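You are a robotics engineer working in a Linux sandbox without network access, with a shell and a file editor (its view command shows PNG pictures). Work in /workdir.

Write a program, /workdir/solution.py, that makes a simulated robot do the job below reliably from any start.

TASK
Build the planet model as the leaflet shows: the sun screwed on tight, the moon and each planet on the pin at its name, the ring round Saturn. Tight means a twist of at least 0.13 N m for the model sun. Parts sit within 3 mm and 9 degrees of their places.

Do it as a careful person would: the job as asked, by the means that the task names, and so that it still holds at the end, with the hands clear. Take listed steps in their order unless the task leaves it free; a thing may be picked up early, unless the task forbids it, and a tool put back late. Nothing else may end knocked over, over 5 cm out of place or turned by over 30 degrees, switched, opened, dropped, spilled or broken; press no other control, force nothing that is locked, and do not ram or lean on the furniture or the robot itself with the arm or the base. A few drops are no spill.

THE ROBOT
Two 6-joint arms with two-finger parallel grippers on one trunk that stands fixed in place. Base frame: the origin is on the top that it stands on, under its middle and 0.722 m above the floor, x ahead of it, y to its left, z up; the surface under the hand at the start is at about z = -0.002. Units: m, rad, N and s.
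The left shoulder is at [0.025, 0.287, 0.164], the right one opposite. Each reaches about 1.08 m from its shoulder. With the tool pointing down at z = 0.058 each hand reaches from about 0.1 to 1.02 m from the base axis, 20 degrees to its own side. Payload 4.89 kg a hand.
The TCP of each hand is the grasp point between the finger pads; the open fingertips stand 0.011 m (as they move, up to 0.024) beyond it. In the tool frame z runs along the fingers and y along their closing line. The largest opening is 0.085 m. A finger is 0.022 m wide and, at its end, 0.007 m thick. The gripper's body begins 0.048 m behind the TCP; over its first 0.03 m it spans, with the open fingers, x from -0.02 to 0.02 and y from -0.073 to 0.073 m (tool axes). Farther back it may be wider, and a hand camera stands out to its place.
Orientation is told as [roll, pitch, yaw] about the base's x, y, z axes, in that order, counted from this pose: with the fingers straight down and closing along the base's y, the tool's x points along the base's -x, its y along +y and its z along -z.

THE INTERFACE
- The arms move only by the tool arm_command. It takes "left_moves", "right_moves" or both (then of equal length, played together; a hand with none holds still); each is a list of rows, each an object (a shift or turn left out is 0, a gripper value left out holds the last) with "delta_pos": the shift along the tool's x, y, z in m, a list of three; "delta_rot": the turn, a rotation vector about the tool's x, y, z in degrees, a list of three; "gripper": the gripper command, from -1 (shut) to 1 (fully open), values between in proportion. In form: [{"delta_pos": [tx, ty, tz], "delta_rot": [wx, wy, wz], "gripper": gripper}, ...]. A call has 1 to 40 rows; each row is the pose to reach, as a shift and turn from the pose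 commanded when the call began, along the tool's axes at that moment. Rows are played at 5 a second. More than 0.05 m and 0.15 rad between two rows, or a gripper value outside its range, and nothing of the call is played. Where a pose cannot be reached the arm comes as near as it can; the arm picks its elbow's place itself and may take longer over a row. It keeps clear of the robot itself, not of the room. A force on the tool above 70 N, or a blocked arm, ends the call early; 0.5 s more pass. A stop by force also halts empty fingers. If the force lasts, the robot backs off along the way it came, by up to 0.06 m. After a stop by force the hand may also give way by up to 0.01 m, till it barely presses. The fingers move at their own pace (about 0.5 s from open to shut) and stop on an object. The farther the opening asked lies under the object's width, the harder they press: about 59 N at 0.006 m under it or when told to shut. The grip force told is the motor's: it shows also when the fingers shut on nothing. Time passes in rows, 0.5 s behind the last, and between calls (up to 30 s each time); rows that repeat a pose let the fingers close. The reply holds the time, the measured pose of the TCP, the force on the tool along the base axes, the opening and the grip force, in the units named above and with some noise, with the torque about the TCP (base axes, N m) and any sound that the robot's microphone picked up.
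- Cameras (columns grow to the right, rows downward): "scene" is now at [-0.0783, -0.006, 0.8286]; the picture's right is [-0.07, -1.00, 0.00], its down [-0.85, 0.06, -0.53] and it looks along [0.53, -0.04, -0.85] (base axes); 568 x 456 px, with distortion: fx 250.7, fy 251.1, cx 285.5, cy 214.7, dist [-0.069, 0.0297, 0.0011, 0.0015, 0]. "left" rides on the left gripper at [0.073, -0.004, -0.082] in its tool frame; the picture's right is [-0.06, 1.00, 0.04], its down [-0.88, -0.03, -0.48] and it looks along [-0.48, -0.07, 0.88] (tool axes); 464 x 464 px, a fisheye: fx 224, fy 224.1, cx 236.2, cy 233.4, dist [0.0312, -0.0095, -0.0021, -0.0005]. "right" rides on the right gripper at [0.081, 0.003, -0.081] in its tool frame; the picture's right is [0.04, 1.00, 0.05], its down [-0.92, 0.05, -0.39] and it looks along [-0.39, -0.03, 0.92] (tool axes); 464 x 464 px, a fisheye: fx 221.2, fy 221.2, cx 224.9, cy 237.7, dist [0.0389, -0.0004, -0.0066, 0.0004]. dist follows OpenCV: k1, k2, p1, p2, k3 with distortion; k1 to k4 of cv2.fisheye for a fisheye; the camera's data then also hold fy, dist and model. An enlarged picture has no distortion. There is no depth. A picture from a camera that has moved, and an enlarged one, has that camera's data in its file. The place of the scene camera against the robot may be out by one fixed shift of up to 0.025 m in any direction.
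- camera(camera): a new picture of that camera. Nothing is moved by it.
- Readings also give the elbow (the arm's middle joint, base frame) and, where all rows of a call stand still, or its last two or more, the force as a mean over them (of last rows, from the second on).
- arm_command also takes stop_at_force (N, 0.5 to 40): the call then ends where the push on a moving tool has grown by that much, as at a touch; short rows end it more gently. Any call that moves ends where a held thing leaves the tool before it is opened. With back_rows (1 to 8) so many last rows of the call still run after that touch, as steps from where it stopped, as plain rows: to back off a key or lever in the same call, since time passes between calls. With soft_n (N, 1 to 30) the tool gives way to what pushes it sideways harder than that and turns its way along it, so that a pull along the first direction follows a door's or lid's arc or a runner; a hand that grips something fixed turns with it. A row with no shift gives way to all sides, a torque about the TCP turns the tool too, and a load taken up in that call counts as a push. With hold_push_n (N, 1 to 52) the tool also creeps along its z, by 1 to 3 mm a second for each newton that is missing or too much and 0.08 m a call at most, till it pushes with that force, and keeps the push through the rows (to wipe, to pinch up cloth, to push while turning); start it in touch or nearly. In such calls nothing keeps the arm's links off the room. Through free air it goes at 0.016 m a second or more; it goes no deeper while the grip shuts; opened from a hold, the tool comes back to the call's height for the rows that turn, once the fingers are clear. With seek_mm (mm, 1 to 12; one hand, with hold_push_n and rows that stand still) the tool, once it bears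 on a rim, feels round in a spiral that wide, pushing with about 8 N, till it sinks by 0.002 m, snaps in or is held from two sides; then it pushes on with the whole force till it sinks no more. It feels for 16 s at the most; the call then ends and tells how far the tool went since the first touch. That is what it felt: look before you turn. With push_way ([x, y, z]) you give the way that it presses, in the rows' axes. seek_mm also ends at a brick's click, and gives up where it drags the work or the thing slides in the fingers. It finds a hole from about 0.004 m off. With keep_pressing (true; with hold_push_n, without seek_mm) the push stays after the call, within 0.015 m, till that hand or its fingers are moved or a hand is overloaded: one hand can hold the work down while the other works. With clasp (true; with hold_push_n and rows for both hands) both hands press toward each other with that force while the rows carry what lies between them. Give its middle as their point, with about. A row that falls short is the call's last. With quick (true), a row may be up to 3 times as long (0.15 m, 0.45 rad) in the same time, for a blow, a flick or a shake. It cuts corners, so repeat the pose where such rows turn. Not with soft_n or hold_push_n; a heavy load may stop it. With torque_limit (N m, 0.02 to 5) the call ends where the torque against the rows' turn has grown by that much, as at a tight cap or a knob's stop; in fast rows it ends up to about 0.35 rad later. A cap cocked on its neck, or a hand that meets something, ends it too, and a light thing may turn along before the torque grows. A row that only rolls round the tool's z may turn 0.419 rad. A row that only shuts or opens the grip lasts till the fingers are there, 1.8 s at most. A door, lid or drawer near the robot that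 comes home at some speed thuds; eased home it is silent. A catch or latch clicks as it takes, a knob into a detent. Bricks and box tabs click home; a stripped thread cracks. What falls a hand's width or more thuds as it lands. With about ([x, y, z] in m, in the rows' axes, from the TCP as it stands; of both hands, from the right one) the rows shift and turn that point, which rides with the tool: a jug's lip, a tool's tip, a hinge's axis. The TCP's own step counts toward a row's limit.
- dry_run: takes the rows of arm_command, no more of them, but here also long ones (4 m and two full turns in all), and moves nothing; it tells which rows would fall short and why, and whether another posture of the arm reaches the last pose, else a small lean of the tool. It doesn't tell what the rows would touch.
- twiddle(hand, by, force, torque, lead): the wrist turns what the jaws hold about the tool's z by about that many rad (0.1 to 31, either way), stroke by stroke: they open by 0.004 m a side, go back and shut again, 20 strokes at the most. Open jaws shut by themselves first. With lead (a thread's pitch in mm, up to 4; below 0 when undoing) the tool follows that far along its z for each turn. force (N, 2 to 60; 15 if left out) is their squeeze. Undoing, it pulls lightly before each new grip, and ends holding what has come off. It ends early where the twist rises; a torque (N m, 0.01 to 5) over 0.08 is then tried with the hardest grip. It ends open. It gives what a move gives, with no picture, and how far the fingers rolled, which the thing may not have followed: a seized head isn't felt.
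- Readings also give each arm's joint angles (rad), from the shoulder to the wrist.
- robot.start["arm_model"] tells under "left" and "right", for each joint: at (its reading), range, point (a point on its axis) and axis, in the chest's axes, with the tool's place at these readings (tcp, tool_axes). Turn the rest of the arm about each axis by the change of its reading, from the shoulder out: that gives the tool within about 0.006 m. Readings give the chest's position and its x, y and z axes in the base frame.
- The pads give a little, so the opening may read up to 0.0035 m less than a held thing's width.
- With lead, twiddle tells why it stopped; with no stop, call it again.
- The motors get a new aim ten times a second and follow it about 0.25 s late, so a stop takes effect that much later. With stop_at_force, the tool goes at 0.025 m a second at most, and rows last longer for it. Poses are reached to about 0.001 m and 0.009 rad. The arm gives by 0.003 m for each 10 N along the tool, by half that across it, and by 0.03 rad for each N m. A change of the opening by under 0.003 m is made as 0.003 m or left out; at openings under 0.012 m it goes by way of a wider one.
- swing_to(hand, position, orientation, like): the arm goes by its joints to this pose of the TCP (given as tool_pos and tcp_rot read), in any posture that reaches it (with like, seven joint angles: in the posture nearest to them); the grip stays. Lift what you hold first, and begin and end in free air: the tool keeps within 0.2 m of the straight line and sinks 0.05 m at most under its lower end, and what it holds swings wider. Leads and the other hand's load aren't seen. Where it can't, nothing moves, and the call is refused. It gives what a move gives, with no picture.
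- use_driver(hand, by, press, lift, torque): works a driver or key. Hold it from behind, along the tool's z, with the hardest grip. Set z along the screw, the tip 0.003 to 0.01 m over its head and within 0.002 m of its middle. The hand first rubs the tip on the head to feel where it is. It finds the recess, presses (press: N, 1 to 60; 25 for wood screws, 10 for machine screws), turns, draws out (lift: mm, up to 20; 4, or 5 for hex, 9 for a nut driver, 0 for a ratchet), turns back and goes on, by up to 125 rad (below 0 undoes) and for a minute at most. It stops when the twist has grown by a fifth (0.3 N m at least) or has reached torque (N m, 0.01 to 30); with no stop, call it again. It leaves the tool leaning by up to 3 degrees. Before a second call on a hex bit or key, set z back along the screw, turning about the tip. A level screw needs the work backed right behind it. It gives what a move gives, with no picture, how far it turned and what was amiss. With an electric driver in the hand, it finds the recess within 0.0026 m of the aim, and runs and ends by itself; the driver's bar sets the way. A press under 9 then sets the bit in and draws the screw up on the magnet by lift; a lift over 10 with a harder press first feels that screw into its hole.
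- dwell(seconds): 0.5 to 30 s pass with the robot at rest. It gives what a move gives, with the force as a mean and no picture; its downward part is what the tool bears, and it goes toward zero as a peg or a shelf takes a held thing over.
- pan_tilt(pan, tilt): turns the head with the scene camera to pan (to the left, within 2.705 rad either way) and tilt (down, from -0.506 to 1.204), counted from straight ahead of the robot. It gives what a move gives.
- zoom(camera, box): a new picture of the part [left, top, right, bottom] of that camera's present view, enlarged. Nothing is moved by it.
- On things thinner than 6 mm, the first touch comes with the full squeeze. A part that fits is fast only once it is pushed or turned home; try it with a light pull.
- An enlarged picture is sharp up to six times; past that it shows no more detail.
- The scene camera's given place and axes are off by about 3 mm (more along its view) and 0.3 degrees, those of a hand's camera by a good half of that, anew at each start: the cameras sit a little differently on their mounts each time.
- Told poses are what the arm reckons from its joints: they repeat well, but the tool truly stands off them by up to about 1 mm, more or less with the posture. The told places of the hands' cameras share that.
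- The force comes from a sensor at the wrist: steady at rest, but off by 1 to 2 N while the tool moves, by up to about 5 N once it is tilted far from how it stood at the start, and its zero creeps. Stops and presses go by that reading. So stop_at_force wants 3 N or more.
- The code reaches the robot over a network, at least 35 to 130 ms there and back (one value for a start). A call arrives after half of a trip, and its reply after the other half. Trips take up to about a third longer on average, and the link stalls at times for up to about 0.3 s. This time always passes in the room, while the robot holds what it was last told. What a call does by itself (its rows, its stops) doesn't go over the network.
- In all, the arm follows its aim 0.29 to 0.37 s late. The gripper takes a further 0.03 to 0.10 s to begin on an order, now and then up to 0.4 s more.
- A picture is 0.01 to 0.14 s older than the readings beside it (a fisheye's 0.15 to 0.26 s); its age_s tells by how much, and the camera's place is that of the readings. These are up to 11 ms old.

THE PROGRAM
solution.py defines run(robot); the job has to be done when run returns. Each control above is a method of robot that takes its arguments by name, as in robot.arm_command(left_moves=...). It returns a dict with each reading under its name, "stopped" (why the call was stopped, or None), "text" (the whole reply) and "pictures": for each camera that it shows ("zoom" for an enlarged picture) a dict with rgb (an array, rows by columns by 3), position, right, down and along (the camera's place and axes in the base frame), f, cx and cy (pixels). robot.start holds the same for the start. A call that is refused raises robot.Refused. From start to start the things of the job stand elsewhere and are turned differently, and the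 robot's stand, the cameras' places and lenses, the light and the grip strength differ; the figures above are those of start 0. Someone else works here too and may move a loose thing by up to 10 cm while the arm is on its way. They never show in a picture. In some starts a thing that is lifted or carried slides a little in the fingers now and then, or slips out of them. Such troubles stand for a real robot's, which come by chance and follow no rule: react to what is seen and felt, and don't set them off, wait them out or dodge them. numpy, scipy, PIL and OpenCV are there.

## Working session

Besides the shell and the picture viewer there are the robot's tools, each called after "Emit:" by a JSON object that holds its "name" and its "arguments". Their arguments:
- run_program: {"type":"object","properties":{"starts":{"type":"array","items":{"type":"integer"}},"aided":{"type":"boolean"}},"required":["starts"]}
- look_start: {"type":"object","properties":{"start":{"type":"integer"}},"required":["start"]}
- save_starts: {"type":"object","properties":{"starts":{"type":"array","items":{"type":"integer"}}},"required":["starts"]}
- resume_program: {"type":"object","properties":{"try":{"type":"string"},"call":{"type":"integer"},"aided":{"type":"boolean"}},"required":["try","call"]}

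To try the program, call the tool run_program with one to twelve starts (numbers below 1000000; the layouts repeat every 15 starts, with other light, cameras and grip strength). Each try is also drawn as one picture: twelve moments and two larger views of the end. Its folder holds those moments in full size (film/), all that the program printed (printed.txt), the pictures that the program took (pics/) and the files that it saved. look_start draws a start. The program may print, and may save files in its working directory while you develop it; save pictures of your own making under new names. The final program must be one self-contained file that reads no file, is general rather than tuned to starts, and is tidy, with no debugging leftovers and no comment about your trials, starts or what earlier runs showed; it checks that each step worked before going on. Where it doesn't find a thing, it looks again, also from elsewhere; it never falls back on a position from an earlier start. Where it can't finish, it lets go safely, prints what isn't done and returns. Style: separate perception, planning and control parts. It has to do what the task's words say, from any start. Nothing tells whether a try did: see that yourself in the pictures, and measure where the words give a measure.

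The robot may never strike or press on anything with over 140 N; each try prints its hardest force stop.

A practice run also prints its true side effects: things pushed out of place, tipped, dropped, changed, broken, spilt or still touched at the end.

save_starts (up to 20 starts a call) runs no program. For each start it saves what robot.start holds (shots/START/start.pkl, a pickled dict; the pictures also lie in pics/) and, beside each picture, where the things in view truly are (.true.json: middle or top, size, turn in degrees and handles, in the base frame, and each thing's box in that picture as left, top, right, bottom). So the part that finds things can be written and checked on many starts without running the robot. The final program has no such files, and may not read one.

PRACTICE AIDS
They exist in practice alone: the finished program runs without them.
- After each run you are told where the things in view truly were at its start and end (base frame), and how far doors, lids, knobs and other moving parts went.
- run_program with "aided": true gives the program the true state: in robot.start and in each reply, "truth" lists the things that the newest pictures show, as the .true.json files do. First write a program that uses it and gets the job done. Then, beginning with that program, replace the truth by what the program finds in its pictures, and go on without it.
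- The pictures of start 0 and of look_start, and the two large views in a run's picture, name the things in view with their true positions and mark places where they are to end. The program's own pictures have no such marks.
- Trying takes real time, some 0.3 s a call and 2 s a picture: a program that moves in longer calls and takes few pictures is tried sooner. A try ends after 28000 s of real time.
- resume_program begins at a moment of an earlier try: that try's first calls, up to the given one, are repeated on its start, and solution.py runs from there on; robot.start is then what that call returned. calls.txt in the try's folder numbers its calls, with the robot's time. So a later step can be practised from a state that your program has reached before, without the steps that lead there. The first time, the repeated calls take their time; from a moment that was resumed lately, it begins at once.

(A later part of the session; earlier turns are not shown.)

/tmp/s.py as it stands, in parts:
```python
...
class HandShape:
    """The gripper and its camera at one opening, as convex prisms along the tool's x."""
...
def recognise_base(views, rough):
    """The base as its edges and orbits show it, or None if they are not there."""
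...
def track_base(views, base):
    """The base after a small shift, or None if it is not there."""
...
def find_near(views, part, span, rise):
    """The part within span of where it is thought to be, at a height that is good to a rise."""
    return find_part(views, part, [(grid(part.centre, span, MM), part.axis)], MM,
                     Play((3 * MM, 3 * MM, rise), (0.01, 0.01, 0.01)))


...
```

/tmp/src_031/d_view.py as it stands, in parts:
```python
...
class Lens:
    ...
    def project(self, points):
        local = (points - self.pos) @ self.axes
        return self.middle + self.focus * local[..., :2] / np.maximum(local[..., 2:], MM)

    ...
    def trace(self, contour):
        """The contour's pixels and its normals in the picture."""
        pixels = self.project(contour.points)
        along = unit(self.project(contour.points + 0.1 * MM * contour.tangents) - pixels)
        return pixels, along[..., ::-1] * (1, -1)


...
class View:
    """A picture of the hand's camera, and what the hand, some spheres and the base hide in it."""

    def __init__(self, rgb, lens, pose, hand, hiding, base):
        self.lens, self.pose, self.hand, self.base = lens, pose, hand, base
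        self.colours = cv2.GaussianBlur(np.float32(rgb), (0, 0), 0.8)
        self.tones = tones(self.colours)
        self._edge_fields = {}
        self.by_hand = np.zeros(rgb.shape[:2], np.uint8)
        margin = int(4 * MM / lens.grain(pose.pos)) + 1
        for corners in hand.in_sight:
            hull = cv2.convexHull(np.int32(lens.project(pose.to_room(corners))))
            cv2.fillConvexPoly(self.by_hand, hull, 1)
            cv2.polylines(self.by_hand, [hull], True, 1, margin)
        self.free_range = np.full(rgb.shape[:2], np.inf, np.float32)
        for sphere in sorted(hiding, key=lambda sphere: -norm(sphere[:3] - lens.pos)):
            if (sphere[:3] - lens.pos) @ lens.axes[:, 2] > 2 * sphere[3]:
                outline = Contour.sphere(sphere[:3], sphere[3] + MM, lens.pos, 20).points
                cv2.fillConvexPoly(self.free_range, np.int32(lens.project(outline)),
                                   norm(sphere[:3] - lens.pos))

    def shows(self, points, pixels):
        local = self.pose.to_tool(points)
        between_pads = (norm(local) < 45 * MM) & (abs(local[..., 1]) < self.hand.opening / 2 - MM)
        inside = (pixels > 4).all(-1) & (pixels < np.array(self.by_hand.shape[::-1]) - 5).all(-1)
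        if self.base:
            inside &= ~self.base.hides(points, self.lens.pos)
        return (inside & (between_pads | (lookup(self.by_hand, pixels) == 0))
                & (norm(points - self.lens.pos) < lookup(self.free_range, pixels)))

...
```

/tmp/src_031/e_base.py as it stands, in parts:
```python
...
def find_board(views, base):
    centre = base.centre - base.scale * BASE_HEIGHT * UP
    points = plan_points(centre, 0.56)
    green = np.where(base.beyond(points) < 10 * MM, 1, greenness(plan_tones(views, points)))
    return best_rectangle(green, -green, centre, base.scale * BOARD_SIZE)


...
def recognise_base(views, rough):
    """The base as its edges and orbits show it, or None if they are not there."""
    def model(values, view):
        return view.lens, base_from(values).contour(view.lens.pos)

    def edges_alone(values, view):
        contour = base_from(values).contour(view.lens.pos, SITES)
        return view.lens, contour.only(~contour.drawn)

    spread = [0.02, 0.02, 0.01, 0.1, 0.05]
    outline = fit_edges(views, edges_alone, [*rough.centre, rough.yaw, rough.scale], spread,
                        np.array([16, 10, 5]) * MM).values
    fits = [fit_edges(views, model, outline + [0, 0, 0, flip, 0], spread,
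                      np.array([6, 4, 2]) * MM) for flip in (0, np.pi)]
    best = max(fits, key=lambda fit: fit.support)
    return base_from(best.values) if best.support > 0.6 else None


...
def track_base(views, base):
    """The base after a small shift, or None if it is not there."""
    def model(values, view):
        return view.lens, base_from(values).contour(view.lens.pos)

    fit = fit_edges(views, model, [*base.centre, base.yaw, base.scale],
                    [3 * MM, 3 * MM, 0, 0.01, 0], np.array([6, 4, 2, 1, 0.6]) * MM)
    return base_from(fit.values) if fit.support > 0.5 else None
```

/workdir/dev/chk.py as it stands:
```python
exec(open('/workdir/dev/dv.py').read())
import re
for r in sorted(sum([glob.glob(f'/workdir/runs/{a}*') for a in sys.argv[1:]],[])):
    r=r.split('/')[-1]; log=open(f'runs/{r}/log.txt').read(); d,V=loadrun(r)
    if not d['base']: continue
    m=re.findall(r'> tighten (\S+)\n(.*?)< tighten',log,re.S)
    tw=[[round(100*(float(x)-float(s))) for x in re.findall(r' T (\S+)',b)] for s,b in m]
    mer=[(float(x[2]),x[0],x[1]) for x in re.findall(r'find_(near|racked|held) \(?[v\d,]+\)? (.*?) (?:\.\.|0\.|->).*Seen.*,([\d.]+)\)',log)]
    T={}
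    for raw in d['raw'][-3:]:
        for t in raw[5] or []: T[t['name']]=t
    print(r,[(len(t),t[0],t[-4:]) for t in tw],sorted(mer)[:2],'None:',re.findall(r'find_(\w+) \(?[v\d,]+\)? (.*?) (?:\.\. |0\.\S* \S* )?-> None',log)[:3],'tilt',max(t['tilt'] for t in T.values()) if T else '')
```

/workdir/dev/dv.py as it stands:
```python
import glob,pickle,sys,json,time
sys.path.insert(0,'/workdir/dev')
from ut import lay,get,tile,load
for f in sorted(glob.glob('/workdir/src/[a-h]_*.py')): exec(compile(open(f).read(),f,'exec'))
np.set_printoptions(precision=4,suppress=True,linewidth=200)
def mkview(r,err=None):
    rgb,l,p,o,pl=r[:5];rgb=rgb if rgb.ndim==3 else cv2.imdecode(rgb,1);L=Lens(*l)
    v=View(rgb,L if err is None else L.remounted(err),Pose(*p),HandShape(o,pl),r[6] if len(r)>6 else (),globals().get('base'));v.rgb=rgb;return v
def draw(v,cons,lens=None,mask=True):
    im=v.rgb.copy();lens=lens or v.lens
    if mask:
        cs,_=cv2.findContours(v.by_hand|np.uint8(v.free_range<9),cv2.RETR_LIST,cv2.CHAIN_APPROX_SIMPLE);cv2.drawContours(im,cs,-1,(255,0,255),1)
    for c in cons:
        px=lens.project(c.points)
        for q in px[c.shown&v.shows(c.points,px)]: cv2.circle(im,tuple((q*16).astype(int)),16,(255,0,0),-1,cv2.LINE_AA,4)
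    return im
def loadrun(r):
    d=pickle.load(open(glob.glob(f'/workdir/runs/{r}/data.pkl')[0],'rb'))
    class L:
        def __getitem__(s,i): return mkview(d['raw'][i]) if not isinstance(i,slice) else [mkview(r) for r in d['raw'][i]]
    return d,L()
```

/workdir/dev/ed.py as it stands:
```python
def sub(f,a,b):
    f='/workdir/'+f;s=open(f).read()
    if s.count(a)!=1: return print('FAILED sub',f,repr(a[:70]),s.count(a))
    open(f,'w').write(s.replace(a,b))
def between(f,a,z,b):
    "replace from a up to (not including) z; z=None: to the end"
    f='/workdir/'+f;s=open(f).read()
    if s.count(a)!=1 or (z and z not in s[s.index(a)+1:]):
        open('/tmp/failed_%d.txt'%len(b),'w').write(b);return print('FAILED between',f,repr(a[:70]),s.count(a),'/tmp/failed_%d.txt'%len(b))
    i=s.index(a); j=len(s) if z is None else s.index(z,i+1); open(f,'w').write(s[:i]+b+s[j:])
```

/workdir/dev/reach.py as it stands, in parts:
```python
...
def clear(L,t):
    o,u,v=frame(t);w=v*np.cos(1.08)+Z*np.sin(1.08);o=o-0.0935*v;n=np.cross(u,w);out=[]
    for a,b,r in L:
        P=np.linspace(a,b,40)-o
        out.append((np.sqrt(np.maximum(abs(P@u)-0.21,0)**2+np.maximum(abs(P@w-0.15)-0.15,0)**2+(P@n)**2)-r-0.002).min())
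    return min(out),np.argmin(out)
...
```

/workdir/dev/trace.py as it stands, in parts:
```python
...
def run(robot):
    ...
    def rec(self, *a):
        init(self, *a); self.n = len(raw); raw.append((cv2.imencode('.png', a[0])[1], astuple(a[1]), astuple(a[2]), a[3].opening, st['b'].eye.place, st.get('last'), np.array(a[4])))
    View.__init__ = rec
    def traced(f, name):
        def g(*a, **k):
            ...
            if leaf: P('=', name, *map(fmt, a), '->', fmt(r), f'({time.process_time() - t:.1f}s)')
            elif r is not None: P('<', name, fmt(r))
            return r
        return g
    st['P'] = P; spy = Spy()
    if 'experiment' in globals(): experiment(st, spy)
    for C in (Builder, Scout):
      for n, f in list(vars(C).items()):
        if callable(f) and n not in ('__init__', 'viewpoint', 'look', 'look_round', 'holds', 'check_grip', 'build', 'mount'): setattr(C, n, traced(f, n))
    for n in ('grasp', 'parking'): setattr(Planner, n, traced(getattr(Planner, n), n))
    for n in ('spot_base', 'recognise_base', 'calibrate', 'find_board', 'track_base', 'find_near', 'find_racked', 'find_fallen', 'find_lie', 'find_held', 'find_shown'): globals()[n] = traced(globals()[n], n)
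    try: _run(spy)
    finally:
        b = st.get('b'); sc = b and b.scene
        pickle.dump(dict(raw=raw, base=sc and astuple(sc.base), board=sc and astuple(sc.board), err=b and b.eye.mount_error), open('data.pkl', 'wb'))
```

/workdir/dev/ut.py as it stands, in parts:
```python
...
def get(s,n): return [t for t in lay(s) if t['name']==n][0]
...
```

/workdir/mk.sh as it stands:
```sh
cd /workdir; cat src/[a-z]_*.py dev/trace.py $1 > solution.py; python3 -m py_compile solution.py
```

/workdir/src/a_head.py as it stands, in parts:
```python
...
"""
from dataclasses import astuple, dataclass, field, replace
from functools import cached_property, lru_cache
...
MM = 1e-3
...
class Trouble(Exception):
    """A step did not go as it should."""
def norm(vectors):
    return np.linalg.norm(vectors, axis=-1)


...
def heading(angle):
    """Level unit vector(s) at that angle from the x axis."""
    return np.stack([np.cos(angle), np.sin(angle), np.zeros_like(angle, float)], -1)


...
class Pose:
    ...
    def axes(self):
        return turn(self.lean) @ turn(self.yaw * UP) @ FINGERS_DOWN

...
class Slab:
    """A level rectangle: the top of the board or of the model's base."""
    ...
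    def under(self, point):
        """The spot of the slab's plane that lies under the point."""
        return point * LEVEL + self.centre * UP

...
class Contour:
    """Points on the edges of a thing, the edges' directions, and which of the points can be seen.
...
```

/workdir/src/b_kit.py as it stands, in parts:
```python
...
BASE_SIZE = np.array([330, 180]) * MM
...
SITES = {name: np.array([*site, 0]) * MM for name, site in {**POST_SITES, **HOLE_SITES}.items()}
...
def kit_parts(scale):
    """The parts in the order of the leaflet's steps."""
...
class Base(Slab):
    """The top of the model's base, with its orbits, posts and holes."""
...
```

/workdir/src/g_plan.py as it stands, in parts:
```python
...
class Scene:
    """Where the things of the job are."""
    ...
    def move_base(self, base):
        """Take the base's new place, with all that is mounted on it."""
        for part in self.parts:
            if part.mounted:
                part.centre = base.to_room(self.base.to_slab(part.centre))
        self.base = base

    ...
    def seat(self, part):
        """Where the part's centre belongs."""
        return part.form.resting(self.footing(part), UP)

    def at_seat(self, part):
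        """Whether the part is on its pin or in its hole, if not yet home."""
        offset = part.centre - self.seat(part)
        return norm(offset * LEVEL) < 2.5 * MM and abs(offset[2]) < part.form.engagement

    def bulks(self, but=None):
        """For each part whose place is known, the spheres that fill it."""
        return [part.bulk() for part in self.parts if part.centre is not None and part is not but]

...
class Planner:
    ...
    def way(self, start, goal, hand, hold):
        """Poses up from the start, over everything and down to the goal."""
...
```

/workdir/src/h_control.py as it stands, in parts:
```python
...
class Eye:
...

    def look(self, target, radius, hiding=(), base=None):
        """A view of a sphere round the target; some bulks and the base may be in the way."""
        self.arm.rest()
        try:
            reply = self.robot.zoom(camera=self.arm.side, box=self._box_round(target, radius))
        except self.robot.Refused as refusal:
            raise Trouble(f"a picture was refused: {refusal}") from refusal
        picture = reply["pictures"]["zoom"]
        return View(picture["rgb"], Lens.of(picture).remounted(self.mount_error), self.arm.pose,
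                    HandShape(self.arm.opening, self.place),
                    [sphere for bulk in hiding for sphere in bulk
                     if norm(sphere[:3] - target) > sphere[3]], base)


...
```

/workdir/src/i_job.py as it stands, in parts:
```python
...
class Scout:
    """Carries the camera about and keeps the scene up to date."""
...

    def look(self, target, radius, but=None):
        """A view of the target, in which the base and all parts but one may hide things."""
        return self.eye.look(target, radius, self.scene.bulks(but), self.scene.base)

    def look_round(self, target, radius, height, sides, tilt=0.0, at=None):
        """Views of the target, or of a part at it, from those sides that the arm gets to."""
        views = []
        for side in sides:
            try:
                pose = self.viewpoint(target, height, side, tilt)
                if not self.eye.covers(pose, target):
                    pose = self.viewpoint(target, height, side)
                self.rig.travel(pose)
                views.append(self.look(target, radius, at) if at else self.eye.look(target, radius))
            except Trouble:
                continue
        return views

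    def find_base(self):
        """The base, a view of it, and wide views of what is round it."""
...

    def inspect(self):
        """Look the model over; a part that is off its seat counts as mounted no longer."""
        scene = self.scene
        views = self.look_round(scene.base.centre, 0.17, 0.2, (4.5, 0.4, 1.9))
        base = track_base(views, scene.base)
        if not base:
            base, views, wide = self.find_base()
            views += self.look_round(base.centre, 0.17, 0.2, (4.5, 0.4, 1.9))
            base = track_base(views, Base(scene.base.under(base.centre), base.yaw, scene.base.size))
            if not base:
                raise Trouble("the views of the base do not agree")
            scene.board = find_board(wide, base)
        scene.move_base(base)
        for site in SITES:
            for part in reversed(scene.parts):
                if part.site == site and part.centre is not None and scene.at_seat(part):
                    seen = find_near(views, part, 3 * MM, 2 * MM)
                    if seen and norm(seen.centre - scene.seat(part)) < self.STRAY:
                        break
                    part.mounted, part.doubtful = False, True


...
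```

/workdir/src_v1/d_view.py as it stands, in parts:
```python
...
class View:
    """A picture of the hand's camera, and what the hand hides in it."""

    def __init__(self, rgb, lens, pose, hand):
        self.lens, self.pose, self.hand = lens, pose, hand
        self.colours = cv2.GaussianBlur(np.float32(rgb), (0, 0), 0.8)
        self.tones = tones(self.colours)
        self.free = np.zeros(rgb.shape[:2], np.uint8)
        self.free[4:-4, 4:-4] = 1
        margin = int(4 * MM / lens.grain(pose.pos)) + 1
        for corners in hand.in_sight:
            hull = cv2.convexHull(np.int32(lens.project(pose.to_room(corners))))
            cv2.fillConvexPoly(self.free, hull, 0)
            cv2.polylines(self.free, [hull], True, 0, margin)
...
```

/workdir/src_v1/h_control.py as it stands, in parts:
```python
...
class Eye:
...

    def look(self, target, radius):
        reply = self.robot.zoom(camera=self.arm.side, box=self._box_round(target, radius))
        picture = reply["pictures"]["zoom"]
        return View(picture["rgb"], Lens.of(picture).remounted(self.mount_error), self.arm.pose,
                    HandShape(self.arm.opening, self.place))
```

View /workdir/runs/041_start202/film.png

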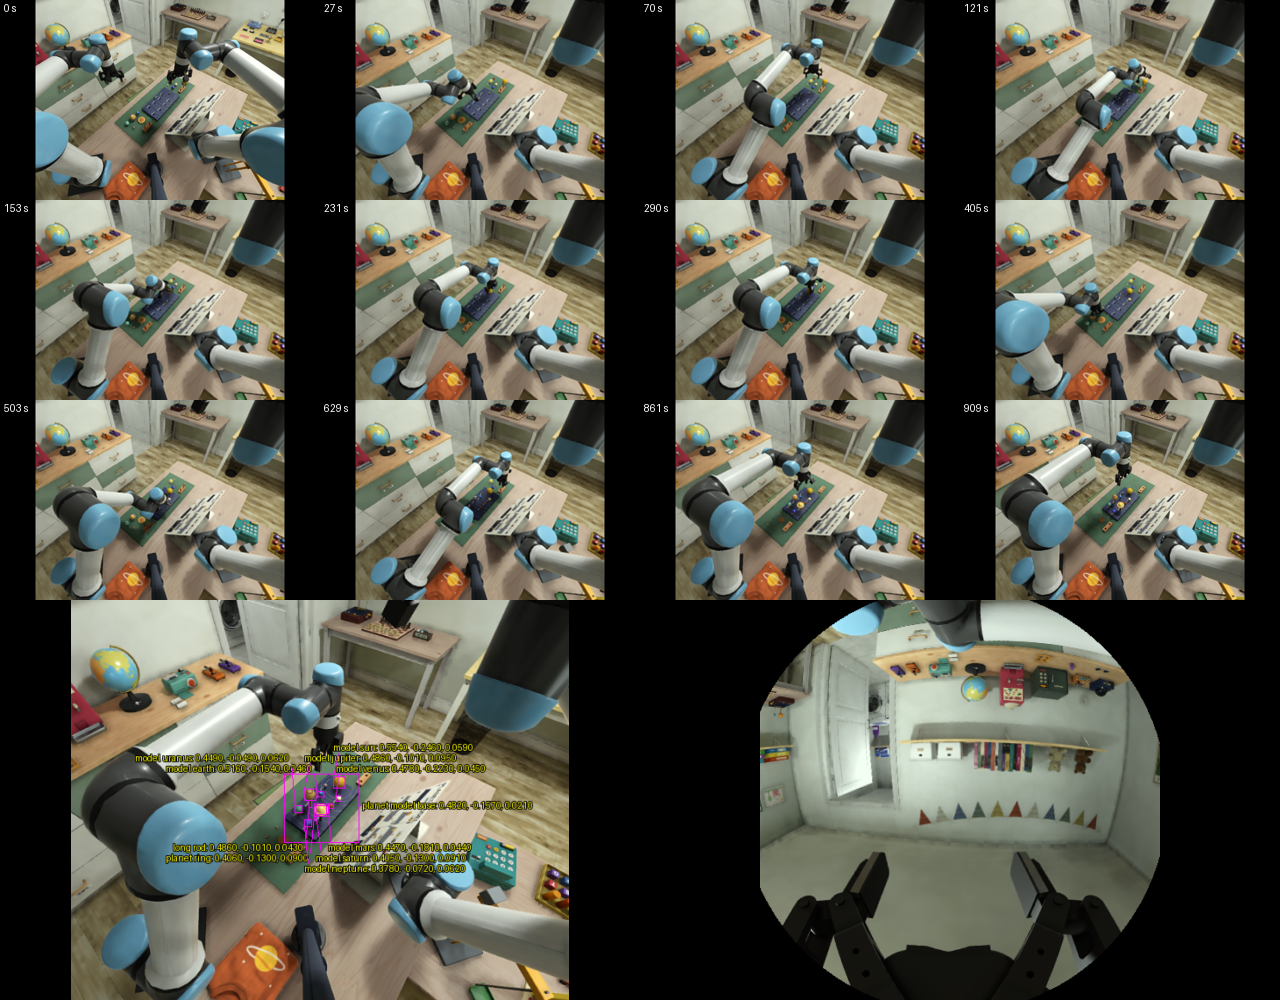

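```bash
cd /workdir; cat > dev/sup.py <<'EOF'
exec(open('/workdir/dev/dv.py').read())
import re
_fe=fit_edges; last=[]
def fit_edges(*a):
    f=_fe(*a); last.append(f); return f
for r in sorted(sum([glob.glob(f'/workdir/runs/{a}*') for a in sys.argv[1:]],[])):
    r=r.split('/')[-1]; log=open(f'runs/{r}/log.txt').read(); d,V=loadrun(r)
    out=[]
    for name,vs,c,y,s in re.findall(r'= (track_base|recognise_base|calibrate) \(([v\d,]+)\) Base\((\[.*?\]),([-\d.]+),([\d.]+)\)',log):
        views=[V[int(v[1:])] for v in vs.split(',')]
        b=Base(np.array(eval(c))*MM,np.radians(float(y)),float(s)*BASE_SIZE); last.clear()
        globals()[name](views,b); out.append((name,len(views),max(f.support for f in last[-2:])))
    print(r,[(n[:3],k,round(s,2)) for n,k,s in out if n!='track_base' or k>1],'single min',round(min(s for n,k,s in out if n=='track_base' and k==1),2),flush=True)
EOF
python3 dev/sup.py 041 & python3 dev/sup.py 028; wait
```

```text
041_start200 [('rec', 1, np.float64(0.89)), ('cal', 6, np.float64(0.87)), ('tra', 3, np.float64(0.55))] single min 0.59
028_start67 [('rec', 1, np.float64(0.9)), ('cal', 6, np.float64(0.87)), ('tra', 3, np.float64(0.6))] single min 0.68
041_start201 [('rec', 1, np.float64(0.9)), ('cal', 6, np.float64(0.87)), ('tra', 3, np.float64(0.58))] single min 0.67
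028_start68 [('rec', 1, np.float64(0.92)), ('cal', 6, np.float64(0.87)), ('tra', 3, np.float64(0.61))] single min 0.67
028_start69 [('rec', 1, np.float64(0.91)), ('cal', 6, np.float64(0.86)), ('tra', 3, np.float64(0.54))] single min 0.65
041_start202 [('rec', 1, np.float64(0.92)), ('cal', 6, np.float64(0.83)), ('tra', 3, np.float64(0.49)), ('rec', 1, np.float64(0.54)), ('rec', 1, np.float64(0.52)), ('rec', 1, np.float64(0.54))] single min 0.7
028_start70 [('rec', 1, np.float64(0.9)), ('cal', 6, np.float64(0.87)), ('tra', 3, np.float64(0.56))] single min 0.68
041_start203 [('rec', 1, np.float64(0.9)), ('cal', 6, np.float64(0.87)), ('tra', 3, np.float64(0.57))] single min 0.68
041_start204 [('rec', 1, np.float64(0.9)), ('cal', 6, np.float64(0.87)), ('tra', 3, np.float64(0.53))] single min 0.66
028_start71 [('rec', 1, np.float64(0.91)), ('cal', 6, np.float64(0.86)), ('tra', 3, np.float64(0.56))] single min 0.68
041_start205 [('rec', 1, np.float64(0.91)), ('cal', 6, np.float64(0.88)), ('tra', 3, np.float64(0.55))] single min 0.63
028_start72 [('rec', 1, np.float64(0.89)), ('cal', 6, np.float64(0.86)), ('tra', 3, np.float64(0.59))] single min 0.73
041_start206 [('rec', 1, np.float64(0.89)), ('cal', 6, np.float64(0.86)), ('tra', 3, np.float64(0.57))] single min 0.68
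028_start73 [('rec', 1, np.float64(0.89)), ('cal', 6, np.float64(0.87)), ('tra', 3, np.float64(0.54))] single min 0.61
041_start207 [('rec', 1, np.float64(0.87)), ('cal', 6, np.float64(0.86)), ('tra', 3, np.float64(0.54))] single min 0.66
028_start74 [('rec', 1, np.float64(0.89)), ('cal', 6, np.float64(0.87)), ('tra', 3, np.float64(0.56))] single min 0.61
```

```bash
cd /workdir; cat > dev/sup2.py <<'EOF'
exec(open('/workdir/dev/dv.py').read())
import re
_fe=fit_edges; last=[]
def fit_edges(*a):
    f=_fe(*a); last.append(f); return f
rng=np.random.default_rng(0)
for r in sorted(sum([glob.glob(f'/workdir/runs/{a}*') for a in sys.argv[1:]],[])):
    r=r.split('/')[-1]; log=open(f'runs/{r}/log.txt').read(); d,V=loadrun(r)
    m=re.findall(r'= (track_base|recognise_base) \(([v\d,]+)\) Base\((\[.*?\]),([-\d.]+),([\d.]+)\)',log)
    out={}
    for i,(name,vs,c,y,s) in enumerate(m):
        views=[V[int(v[1:])] for v in vs.split(',')]
        b=Base(np.array(eval(c))*MM,np.radians(float(y)),float(s)*BASE_SIZE); last.clear()
        if name=='recognise_base':
            recognise_base(views,b); out.setdefault('flip',[]).append(round(float(min(f.support for f in last[-2:])),2)); continue
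        if len(views)==1 and i%4: continue
        for k in range(8 if len(views)>1 else 3):
            sh=heading(rng.uniform(0,7))*rng.choice([8,12,20,40,70])*MM
            w=Base(b.centre+sh,b.yaw+rng.normal()*0.03,b.size); track_base(views,w); f=last[-1]
            if norm(f.values[:2]-b.centre[:2])>3*MM: out.setdefault(len(views),[]).append((round(float(f.support),2),round(norm(f.values[:2]-b.centre[:2])/MM)))
    print(r,{k:sorted(v)[-3:] for k,v in out.items()},flush=True)
EOF
python3 dev/sup2.py 041_start20[0-3] & python3 dev/sup2.py 041_start20[4-7]; wait; cat src/f_parts.py
```

```text
041_start200 {'flip': [0.27], 1: [(0.59, 3), (0.67, 5), (0.7, 7)], 3: [(0.22, 19), (0.29, 10), (0.43, 6)]}
041_start204 {'flip': [0.29], 1: [(0.56, 5), (0.58, 5), (0.77, 3)], 3: [(0.2, 6), (0.24, 6), (0.24, 11)]}
041_start201 {'flip': [0.33], 1: [(0.57, 4), (0.6, 4), (0.8, 4)], 3: [(0.25, 20), (0.3, 7), (0.31, 5)]}
041_start205 {'flip': [0.31], 1: [(0.47, 6), (0.5, 3), (0.51, 7)], 3: [(0.22, 7), (0.24, 8), (0.26, 7)]}
041_start202 {'flip': [0.27, 0.29, 0.29], 1: [(0.23, 9), (0.24, 41), (0.68, 5)], 3: [(0.2, 70), (0.22, 19), (0.36, 5)]}
041_start206 {'flip': [0.32], 1: [(0.32, 71), (0.41, 36), (0.72, 5)], 3: [(0.23, 70), (0.24, 20), (0.42, 6)]}
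041_start203 {'flip': [0.3], 1: [(0.32, 70), (0.33, 69), (0.54, 8)], 3: [(0.17, 20), (0.21, 7), (0.29, 10)]}
041_start207 {'flip': [0.31], 1: [(0.28, 13), (0.35, 26), (0.6, 8)], 3: [(0.17, 12), (0.2, 6), (0.25, 11)]}
# ======================================================================================
# Perception: the parts
# ======================================================================================

CONVINCING = 0.55   # the least merit of a sighting


@dataclass(frozen=True)
class Sighting:
    centre: np.ndarray
    axis: np.ndarray
    merit: float


@dataclass(frozen=True)
class Play:
    """How far a fit may shift a part along three axes, and swing it about them."""
    shift: tuple
    swing: tuple
    axes: np.ndarray = field(default_factory=lambda: np.eye(3))


def best_of(sightings, least=CONVINCING):
    """The most convincing of some sightings, or None."""
    good = [seen for seen in sightings if seen and seen.merit > least]
    return max(good, key=lambda seen: seen.merit, default=None)


def colour_mismatch(views, part, centres, axis):
    """How unlike the part's hue the views are at these places; about 1 is as much as may be."""
    wanted = tones(part.colour)[1:]
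    along = unit(wanted)
    leeway = 0.2 + norm(wanted) * np.array([0.7, 0.4])
    total, count = np.zeros(len(centres)), np.zeros(len(centres))
    for view in views:
        seen = view.shows(centres, view.lens.project(centres))
        face = part.form.face(centres[seen], axis, view.lens.pos)
        off = lookup(view.tones, view.lens.project(face))[..., 1:] - wanted
        off = np.stack([off @ along, off @ (along[::-1] * (1, -1))], -1)
        total[seen] += np.median(norm(off / leeway), -1)
        count += seen
    return np.where(count > 0, total / np.maximum(count, 1), np.inf)


def edge_match(views, form, centres, axis, step):
    """How well edges run along the form's contour at these places, up to 1."""
    total, count = np.zeros(len(centres)), 6
    for view in views:
        contour = form.contour(centres, axis, view.lens.pos, 18)
        pixels, normals = view.lens.trace(contour)
        shown = contour.shown & view.shows(contour.points, pixels)
        if shown.any():
            blur = 0.5 * step / np.median(view.lens.grain(contour.points[shown]))
            across, down = np.moveaxis(normals, -1, 0)
            doubled = np.stack([across * across - down * down, 2 * across * down], -1)
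            total += ((lookup(view.edge_field(blur), pixels) * doubled).sum(-1) * shown).sum(-1)
            count = count + shown.sum(-1)
    return total / count


def likely_places(views, part, centres, axis, step):
    """The few of these places at which the views look most like the part, with their scores."""
    scores = np.full(len(centres), -np.inf)
    for batch in np.array_split(np.arange(len(centres)), len(centres) // 2000 + 1):
        mismatch = colour_mismatch(views, part, centres[batch], axis)
        batch, mismatch = batch[mismatch < 1.4], mismatch[mismatch < 1.4]
        scores[batch] = edge_match(views, part.form, centres[batch], axis, step) - 0.15 * mismatch
    places = []
    while len(places) < 4 and np.isfinite(scores).any():
        places.append(Sighting(centres[scores.argmax()], axis, scores.max()))
        scores[norm(centres - places[-1].centre) < 3 * step] = -np.inf
    return places


def measure(views, part, guess, step, play):
    """Fit the part to the edges round a guess that is good to about a step."""
    def placed(values):
        return guess.centre + play.axes @ values[:3], turn(play.axes @ values[3:6]) @ guess.axis

    def model(values, view):
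        return view.lens, part.form.scaled(values[6]).contour(*placed(values), view.lens.pos, 48)

    fit = fit_edges(views, model, [*np.zeros(6), 1], [*play.shift, *play.swing, 0.006],
                    [1.3 * step + 0.5 * MM, step, 0.7 * MM, 0.6 * MM])
    centre, axis = placed(fit.values)
    mismatch = colour_mismatch(views, part, centre[None], axis)[0]
    merit = fit.support * fit.count / (fit.count + 4) - 0.4 * max(0.0, mismatch - 0.7)
    return Sighting(centre, axis, merit)


def find_part(views, part, trials, step, play, least=CONVINCING):
    """The best sighting of the part, or None if there is no good one.

    trials are pairs of centres, a step apart, and an axis.
    """
    guesses = [guess for centres, axis in trials
               for guess in likely_places(views, part, centres, axis, step)]
    guesses.sort(key=lambda guess: -guess.merit)
    return best_of((measure(views, part, guess, step, play) for guess in guesses[:5]), least)


def find_near(views, part, span, rise):
    """The part within span of where it is thought to be, at a height that is good to a rise."""
    return find_part(views, part, [(grid(part.centre, span, MM), part.axis)], MM,
                     Play((3 * MM, 3 * MM, rise), (0.01, 0.01, 0.01)))


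def find_racked(views, part, spots):
    """The part standing upright in a rack at one of these spots."""
    return find_part(views, part, [(spots + (part.form.rack + part.form.foot) * UP, UP)], 2 * MM,
                     Play((6 * MM, 6 * MM, 0.3 * MM), (0.01, 0.01, 0.01)))


def find_fallen(views, part, spots):
    """Roughly, the part lying in any way at one of these spots."""
    form = part.form.plain()
    trials = ((form.resting(spots, axis), axis) for axis in form.resting_axes())
    return find_part(views, replace(part, form=form), trials, 3 * MM,
                     Play((6 * MM, 6 * MM, 1.5 * MM), (0.1, 0.1, 0.1)), CONVINCING - 0.1)


def find_underside(view, ball):
    """The ball's axis from the dark hole in its flat, or None if that does not face the camera."""
    def darkness(axes):
        points = (form.face(ball.centre, axes, view.lens.pos), ball.centre - form.foot * axes)
        wood, hole = (lookup(view.tones, view.lens.project(spots))[..., 0] for spots in points)
        return np.percentile(wood, 25, axis=-1) - hole

    disc, mouth = max(5.1 * MM, 0.36 * ball.form.radius), (5 if ball.screwed else 3.3) * MM
    form = Underside(disc, np.sqrt(ball.form.radius ** 2 - disc ** 2), 0, mouth)
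    axes = directions(int(4 * np.pi * (form.foot / MM) ** 2))
    axes = axes[(axes @ unit(ball.centre - view.lens.pos) > 0.25) & (darkness(axes) > 0.25)]
    seen = find_part([view], replace(ball, form=form, colour=WOOD),
                     [(ball.centre[None], axis) for axis in axes], MM,
                     Play((0.2 * MM,) * 3, (0.1,) * 3))
    return seen if seen and darkness(seen.axis) > 0.3 else None


def find_lie(views, part):
    """How the part lies, from close views from all round; None if it is not there.

    A plain ball whose hole shows in none of the views is taken to stand upright.
    """
    form = part.form.plain()
    offsets = np.array(list(product((-3, 0, 3), repeat=3))) * MM
    axes = {Ball: [UP], Ring: directions(600)[:300], Rod: directions(900)}[type(form)]
    trials = [(part.middle - form.waist * axis + offsets, axis) for axis in axes]
    seen = find_part(views, replace(part, form=form), trials, 3 * MM,
                     Play((3 * MM,) * 3, (0.15,) * 3), CONVINCING + 0.1)
    if seen and isinstance(part.form, FlangedBall):
        seen = find_part(views, part, [(seen.centre[None], axis) for axis in directions(2000)],
                         1.2 * MM, Play((0.3 * MM,) * 3, (0.1,) * 3))
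    if seen and isinstance(form, Ball):
        ball = replace(part, centre=seen.centre)
        holed = best_of(find_underside(view, ball) for view in views)
        if holed and (type(part.form) is Ball or abs(holed.axis @ seen.axis) > 0.95):
            seen = holed
    return replace(seen, axis=UP) if seen and slant(seen.axis) < 0.07 else seen


def find_shown(view, ball):
    """The axis of a ball that the other hand holds up to the camera, or None."""
    ball = replace(ball, form=ball.form.plain())
    centres = ball.centre + np.array(list(product(range(-6, 7, 2), repeat=3))) * MM
    sightings = [measure([view], ball, guess, 2 * MM, Play((2 * MM,) * 3, (0,) * 3))
                 for guess in likely_places([view], ball, centres, UP, 2 * MM)]
    seen = max(sightings, key=lambda seen: seen.merit, default=None)
    return seen and find_underside(view, replace(ball, centre=seen.centre))


def find_held(view, part):
    """The part between the pads, where it may have slid or swung since it was gripped.

    A slide along the line of sight does not show.
    """
    jaws, sight = view.pose.axes[:, 1], unit(part.centre - view.lens.pos)
    across = unit(np.cross(jaws, sight))
    part = replace(part, form=part.form.bared())
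    sway = 0.0 if isinstance(part.form, Ball) else 0.03
    play = Play((2 * MM, 0.15 * MM, 0), (0, sway, 0), np.c_[across, jaws, sight])
    centres = part.centre + np.arange(-8, 9)[:, None] * MM * across
    swings = np.radians(np.arange(-24, 25, 3)) if sway else [0.0]
    slid = find_part([view], part, [(centres, turn(swing * jaws) @ part.axis) for swing in swings],
                     MM, play)
    kept = measure([view], part, part, MM, play)
    if slid and slid.merit > max(kept.merit + 0.15, 0.75):
        return slid
    return best_of([kept])
```

```bash
cd /workdir; cp -r src /tmp/src_bak1; cat > /tmp/e.py <<'EOF'
exec(open('dev/ed.py').read())
sub('src/a_head.py','from dataclasses import','from copy import copy\nfrom dataclasses import')
f='src/d_view.py'
sub(f,'''    """A picture of the hand's camera, and what the hand, some spheres and the base hide in it."""

    def __init__(self, rgb, lens, pose, hand, hiding, base):
        self.lens, self.pose, self.hand, self.base = lens, pose, hand, base
''','''    """A picture of the hand's camera, and what the hand hides in it."""

    def __init__(self, rgb, lens, pose, hand):
        self.lens, self.pose, self.hand, self.base = lens, pose, hand, None
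''')
between(f,'''        for sphere in sorted(hiding''','''    def shows''','''
    def behind(self, hiding, base):
        """The same view, in which some spheres and the base hide things as well."""
        view, lens = copy(self), self.lens
        view.free_range, view.base = self.free_range.copy(), base
        for sphere in sorted(hiding, key=lambda sphere: -norm(sphere[:3] - lens.pos)):
            if (sphere[:3] - lens.pos) @ lens.axes[:, 2] > 2 * sphere[3]:
                outline = Contour.sphere(sphere[:3], sphere[3] + MM, lens.pos, 20).points
                cv2.fillConvexPoly(view.free_range, np.int32(lens.project(outline)),
                                   norm(sphere[:3] - lens.pos))
        return view

''')
sub('src/e_base.py','if best.support > 0.6 else None','if best.support > 0.42 else None')
sub('src/e_base.py','if fit.support > 0.5 else None','if fit.support > 0.48 else None')
f='src/h_control.py'
sub(f,'''    def look(self, target, radius, hiding=(), base=None):
        """A view of a sphere round the target; some bulks and the base may be in the way."""
''','''    def look(self, target, radius):
        """A view of a sphere round the target."""
''')
sub(f,'''self.place),
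                    [sphere for bulk in hiding for sphere in bulk
                     if norm(sphere[:3] - target) > sphere[3]], base)''','''self.place))''')
f='src/i_job.py'
between(f,'''    def look(self, target''','''    def look_round''','''    def masked(self, view, target, but=None):
        """The view of a target, in which the base and all parts but one may hide things."""
        return view.behind([sphere for bulk in self.scene.bulks(but) for sphere in bulk
                            if norm(sphere[:3] - target) > sphere[3]], self.scene.base)

    def look(self, target, radius, but=None):
        return self.masked(self.eye.look(target, radius), target, but)

''')
between(f,'''    def inspect(self):''','''                    if seen and norm(seen.centre - scene.seat''','''    def sight_model(self):
        """Views of the whole model, or None unless they show the base about where it was."""
        scene, centre = self.scene, self.scene.base.centre
        views = self.look_round(centre, 0.17, 0.2, (4.5, 0.4, 1.9))
        base = track_base([self.masked(view, centre) for view in views], scene.base)
        if not base:
            return None
        scene.move_base(base)
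        return views

    def inspect(self):
        """Look the model over; a part that is off its seat counts as mounted no longer."""
        scene, views = self.scene, self.sight_model()
        if not views:
            base, _, wide = self.find_base()
            scene.move_base(Base(scene.base.under(base.centre), base.yaw, scene.base.size))
            scene.board, views = find_board(wide, scene.base), self.sight_model()
        if not views:
            raise Trouble("the views of the base do not agree")
        for site in SITES:
            for part in reversed(scene.parts):
                if part.site == site and part.centre is not None and scene.at_seat(part):
                    seen = find_near(views, part, 3 * MM, 2 * MM)
''')
f='dev/trace.py'
sub(f,", st.get('last'), np.array(a[4])))\n    View.__init__ = rec\n",""", st.get('last'), np.zeros((0, 4))))
    View.__init__ = rec
    behind = View.behind
    def beh(self, hiding, base):
        raw[self.n] = raw[self.n][:6] + (np.array(hiding),); return behind(self, hiding, base)
    View.behind = beh
""")
sub(f,"'viewpoint', 'look',","'viewpoint', 'look', 'masked',")
sub('dev/dv.py',"HandShape(o,pl),r[6] if len(r)>6 else (),globals().get('base'));","HandShape(o,pl)).behind(r[6] if len(r)>6 else (),globals().get('base'));")
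EOF
python3 /tmp/e.py; sh mk.sh; sed -n '/def sight_model/,/^# ====/p' src/i_job.py; grep -h -A14 "^> inspect" runs/041*/log.txt runs/028*/log.txt | grep find_near | sed -E 's/.*\) (.*) 0.003.*,([0-9.]+)\).*/\1 \2/' | sort -k2 -n | head -0;  for r in runs/041* runs/028*; do awk '/^> inspect/{f=1} f' $r/log.txt | grep find_near | sed -E 's/.*\) (.*) 0.003 0.002.*,([0-9.]+)\).*/\1 \2/' | tr '\n' ' '; echo; done
```

```text
    def sight_model(self):
        """Views of the whole model, or None unless they show the base about where it was."""
        scene, centre = self.scene, self.scene.base.centre
        views = self.look_round(centre, 0.17, 0.2, (4.5, 0.4, 1.9))
        base = track_base([self.masked(view, centre) for view in views], scene.base)
        if not base:
            return None
        scene.move_base(base)
        return views

    def inspect(self):
        """Look the model over; a part that is off its seat counts as mounted no longer."""
        scene, views = self.scene, self.sight_model()
        if not views:
            base, _, wide = self.find_base()
            scene.move_base(Base(scene.base.under(base.centre), base.yaw, scene.base.size))
            scene.board, views = find_board(wide, scene.base), self.sight_model()
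        if not views:
            raise Trouble("the views of the base do not agree")
        for site in SITES:
            for part in reversed(scene.parts):
                if part.site == site and part.centre is not None and scene.at_seat(part):
                    seen = find_near(views, part, 3 * MM, 2 * MM)
                    if seen and norm(seen.centre - scene.seat(part)) < self.STRAY:
                        break
                    part.mounted, part.doubtful = False, True


# ======================================================================================
sun 0.95 Mercury 0.94 Venus 0.97 Earth 0.93 moon 0.97 Mars 0.93 Jupiter 0.93 the ring 0.84 Uranus 0.97 Neptune 0.97 
sun 0.93 Mercury 0.88 Venus 0.96 Earth 0.86 moon 0.93 Mars 0.92 Jupiter 0.90 the ring 0.82 Uranus 0.93 Neptune 0.94 

sun 0.93 Mercury 0.89 Venus 0.97 Earth 0.84 moon 0.95 Mars 0.93 Jupiter 0.93 the ring 0.82 Uranus 0.95 Neptune 0.97 
sun 0.97 Mercury 0.84 Venus 0.95 Earth 0.85 moon 0.91 Mars 0.90 Jupiter 0.93 the ring 0.75 Uranus 0.94 Neptune 0.95 
sun 0.97 Mercury 0.90 Venus 0.97 Earth 0.86 moon 0.95 Mars 0.93 Jupiter 0.90 the ring 0.85 Uranus 0.95 Neptune 0.94 
sun 0.97 Mercury 0.89 Venus 0.97 Earth 0.84 moon 0.95 Mars 0.94 Jupiter 0.93 the ring 0.80 Uranus 0.96 Neptune 0.93 
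sun 0.95 Mercury 0.89 Venus 0.97 Earth 0.82 moon 0.95 Mars 0.95 Jupiter 0.90 the ring 0.77 Uranus 0.97 Neptune 0.97 
sun 0.95 Mercury 0.81 Venus 0.96 Earth 0.89 moon 0.92 Mars 0.90 Jupiter 0.84 the ring 0.76 Uranus 0.95 Neptune 0.95 
sun 0.96 Mercury 0.88 Venus 0.96 Earth 0.82 moon 0.93 Mars 0.94 Jupiter 0.93 the ring 0.73 Uranus 0.94 Neptune 0.95 
sun 0.97 Mercury 0.84 Venus 0.93 Earth 0.82 moon 0.94 Mars 0.95 Jupiter 0.94 the ring 0.85 Uranus 0.94 Neptune 0.95 
sun 0.97 Mercury 0.91 Venus 0.96 Earth 0.84 moon 0.89 Mars 0.92 Jupiter 0.95 the ring 0.82 Uranus 0.93 Neptune 0.95 
sun 0.97 Mercury 0.91 Venus 0.97 Earth 0.81 moon 0.94 Mars 0.93 Jupiter 0.95 the ring 0.81 Uranus 0.97 Neptune 0.97 
sun 0.96 Mercury 0.91 Venus 0.97 Earth 0.84 moon 0.97 Mars 0.89 Jupiter 0.93 the ring 0.68 Uranus 0.97 Neptune 0.93 
sun 0.97 Mercury 0.92 Venus 0.97 Earth 0.84 moon 0.96 Mars 0.91 Jupiter 0.93 the ring 0.81 Uranus 0.94 Neptune 0.95 
sun 0.93 Mercury 0.90 Venus 0.97 Earth 0.89 moon 0.97 Mars 0.92 Jupiter 0.91 the ring 0.81 Uranus 0.97 Neptune 0.97 
```

```bash
cd /workdir; cat > /tmp/e.py <<'EOF'
exec(open('dev/ed.py').read())
sub('src/i_job.py','''                    seen = find_near(views, part, 3 * MM, 2 * MM)
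''','''                    seen = find_near([self.masked(view, part.centre, part) for view in views], part,
                                     3 * MM, 2 * MM)
''')
EOF
python3 /tmp/e.py; sh mk.sh
cat > dev/sup3.py <<'EOF'
exec(open('/workdir/dev/dv.py').read())
exec(open('/workdir/src/i_job.py').read())
import re,types
_fe=fit_edges; last=[]
def fit_edges(*a):
    f=_fe(*a); last.append(f); return f
for r in sorted(sum([glob.glob(f'/workdir/runs/{a}*') for a in sys.argv[1:]],[])):
    r=r.split('/')[-1]; log=open(f'runs/{r}/log.txt').read(); d,V=loadrun(r)
    vs,c,y,s=re.findall(r'= track_base \((v\d+,[v\d,]+)\) Base\((\[.*?\]),([-\d.]+),([\d.]+)\)',log)[-1]
    views=[V[int(v[1:])] for v in vs.split(',')]
    b=Base(np.array(eval(c))*MM,np.radians(float(y)),float(s)*BASE_SIZE); last.clear()
    sc=Scene(b,Slab(*d['board']),kit_parts(b.scale))
    for p in sc.parts: p.centre=sc.seat(p); p.mounted=True
    S=Scout(types.SimpleNamespace(eye=None,reach=None,scene=sc))
    b=track_base([S.masked(v,b.centre) for v in views],b); sup=last[-1].support; sc.move_base(b)
    o=[]
    for p in sc.parts:
        if 'rod' in p.name: continue
        seen=find_near([S.masked(v,p.centre,p) for v in views],p,3*MM,2*MM)
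        o.append(f'{p.name[-4:]} {seen.merit:.2f}/{norm(seen.centre-sc.seat(p))/MM:.1f}' if seen else p.name+' NONE')
    print(r,f'{sup:.2f}',*o,flush=True)
EOF
python3 dev/sup3.py 041 & python3 dev/sup3.py 028; wait; python3 dev/chk.py 041
```

```text
041_start200 0.85 sun 0.95/0.7 cury 0.94/1.6 enus 0.97/1.3 arth 0.92/1.6 moon 0.97/1.5 Mars 0.93/1.4 iter 0.93/0.7 turn 0.89/0.8 anus 0.96/1.2 tune 0.97/0.9 ring 0.84/1.6
028_start67 0.90 sun 0.95/1.1 cury 0.81/0.8 enus 0.96/0.9 arth 0.89/0.7 moon 0.92/1.1 Mars 0.90/0.3 iter 0.85/1.0 turn 0.86/1.0 anus 0.96/1.0 tune 0.95/0.9 ring 0.77/0.7
041_start201 0.89 sun 0.93/1.0 cury 0.89/0.6 enus 0.96/0.5 arth 0.86/0.3 moon 0.95/0.5 Mars 0.92/0.6 iter 0.90/0.7 turn 0.87/1.1 anus 0.96/0.9 tune 0.95/1.1 ring 0.82/1.5
028_start68 0.91 sun 0.96/1.4 cury 0.88/0.7 enus 0.95/1.2 arth 0.81/0.8 moon 0.93/1.0 Mars 0.93/0.8 iter 0.93/1.1 turn 0.86/1.0 anus 0.97/1.2 tune 0.95/1.5 ring 0.73/1.1
041_start202 0.75 sun 0.97/3.3 cury 0.88/3.1 enus 0.93/2.8 arth 0.86/2.3 moon 0.94/3.5 Mars 0.94/2.0 iter 0.95/2.5 turn 0.67/2.0 anus 0.97/3.6 tune 0.93/3.3 ring 0.82/2.3
028_start69 0.88 sun 0.97/1.3 cury 0.84/0.5 enus 0.93/0.8 arth 0.82/0.8 moon 0.94/0.8 Mars 0.95/0.3 iter 0.94/0.9 turn 0.81/0.7 anus 0.96/0.9 tune 0.95/1.4 ring 0.85/0.8
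028_start70 0.91 sun 0.97/1.6 cury 0.91/0.7 enus 0.97/1.1 arth 0.85/0.5 moon 0.89/1.2 Mars 0.91/0.8 iter 0.95/1.1 turn 0.81/1.6 anus 0.96/1.6 tune 0.95/1.5 ring 0.82/1.5
041_start203 0.90 sun 0.93/1.7 cury 0.89/1.0 enus 0.97/1.3 arth 0.82/0.9 moon 0.95/1.5 Mars 0.93/1.1 iter 0.93/1.2 turn 0.75/1.5 anus 0.97/1.9 tune 0.97/1.9 ring 0.82/1.6
041_start204 0.88 sun 0.97/2.3 cury 0.84/1.6 enus 0.95/1.5 arth 0.85/0.7 moon 0.91/2.0 Mars 0.89/1.2 iter 0.93/1.3 turn 0.84/1.7 anus 0.97/1.7 tune 0.95/2.2 ring 0.75/1.1
028_start71 0.87 sun 0.97/0.4 cury 0.91/1.1 enus 0.97/0.7 arth 0.82/1.3 moon 0.94/1.5 Mars 0.93/0.9 iter 0.95/0.7 turn 0.86/0.5 anus 0.96/0.8 tune 0.97/0.6 ring 0.81/0.5
041_start205 0.89 sun 0.97/0.6 cury 0.90/0.7 enus 0.97/0.5 arth 0.85/0.8 moon 0.95/0.5 Mars 0.93/0.4 iter 0.93/0.5 turn 0.94/1.1 anus 0.96/0.7 tune 0.94/0.8 ring 0.86/0.7
028_start72 0.88 sun 0.95/0.9 cury 0.91/0.6 enus 0.97/0.4 arth 0.83/0.8 moon 0.97/0.6 Mars 0.89/0.5 iter 0.93/0.8 turn 0.90/1.0 anus 0.97/0.4 tune 0.93/1.0 ring 0.68/0.7
041_start206 0.89 sun 0.97/1.4 cury 0.89/0.8 enus 0.97/1.0 arth 0.84/0.7 moon 0.95/1.0 Mars 0.94/0.8 iter 0.95/1.0 turn 0.93/0.9 anus 0.96/1.1 tune 0.93/1.2 ring 0.79/1.1
028_start73 0.88 sun 0.97/1.4 cury 0.92/0.5 enus 0.97/0.8 arth 0.84/0.4 moon 0.96/0.8 Mars 0.91/0.4 iter 0.95/1.3 turn 0.86/1.2 anus 0.97/0.8 tune 0.95/0.5 ring 0.81/0.7
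028_start74 0.87 sun 0.93/1.1 cury 0.90/0.8 enus 0.97/0.8 arth 0.89/0.6 moon 0.97/0.6 Mars 0.92/0.4 iter 0.92/1.0 turn 0.86/0.9 anus 0.96/0.6 tune 0.97/0.6 ring 0.81/1.1
041_start207 0.87 sun 0.95/0.9 cury 0.89/0.4 enus 0.97/1.0 arth 0.82/0.5 moon 0.95/0.4 Mars 0.95/0.7 iter 0.91/1.1 turn 0.85/1.3 anus 0.97/1.0 tune 0.97/1.2 ring 0.78/1.1
041_start200 [(32, 8, [15, 14, 30, 52])] [(0.76, 'near', 'the rod of Uranus'), (0.76, 'racked', 'Saturn')] None: [('held', 'Mercury')] tilt 
041_start201 [(39, 10, [19, 18, 26, 54])] [(0.79, 'held', 'Mercury'), (0.82, 'near', 'the ring')] None: [] tilt 
041_start202 [(31, 12, [19, 19, 20, 44])] [(0.59, 'racked', 'Jupiter'), (0.62, 'racked', 'Earth')] None: [('held', 'sun')] tilt 
041_start203 [(27, 10, [14, 6, 25, 47])] [(0.7, 'held', 'Earth'), (0.78, 'racked', 'sun')] None: [] tilt 
041_start204 [(24, 10, [14, 13, 13, 51])] [(0.61, 'held', 'Mercury'), (0.7, 'racked', 'Mercury')] None: [] tilt 
041_start205 [(24, 11, [15, 14, 15, 42])] [(0.56, 'held', 'Mercury'), (0.78, 'held', 'Saturn')] None: [] tilt 
041_start206 [(27, 7, [12, 10, 11, 33])] [(0.58, 'held', 'Mercury'), (0.8, 'near', 'the ring')] None: [] tilt 
041_start207 [(35, 11, [22, 22, 28, 52])] [(0.77, 'near', 'the ring'), (0.78, 'racked', 'Earth')] None: [('held', 'Mercury')] tilt 
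```

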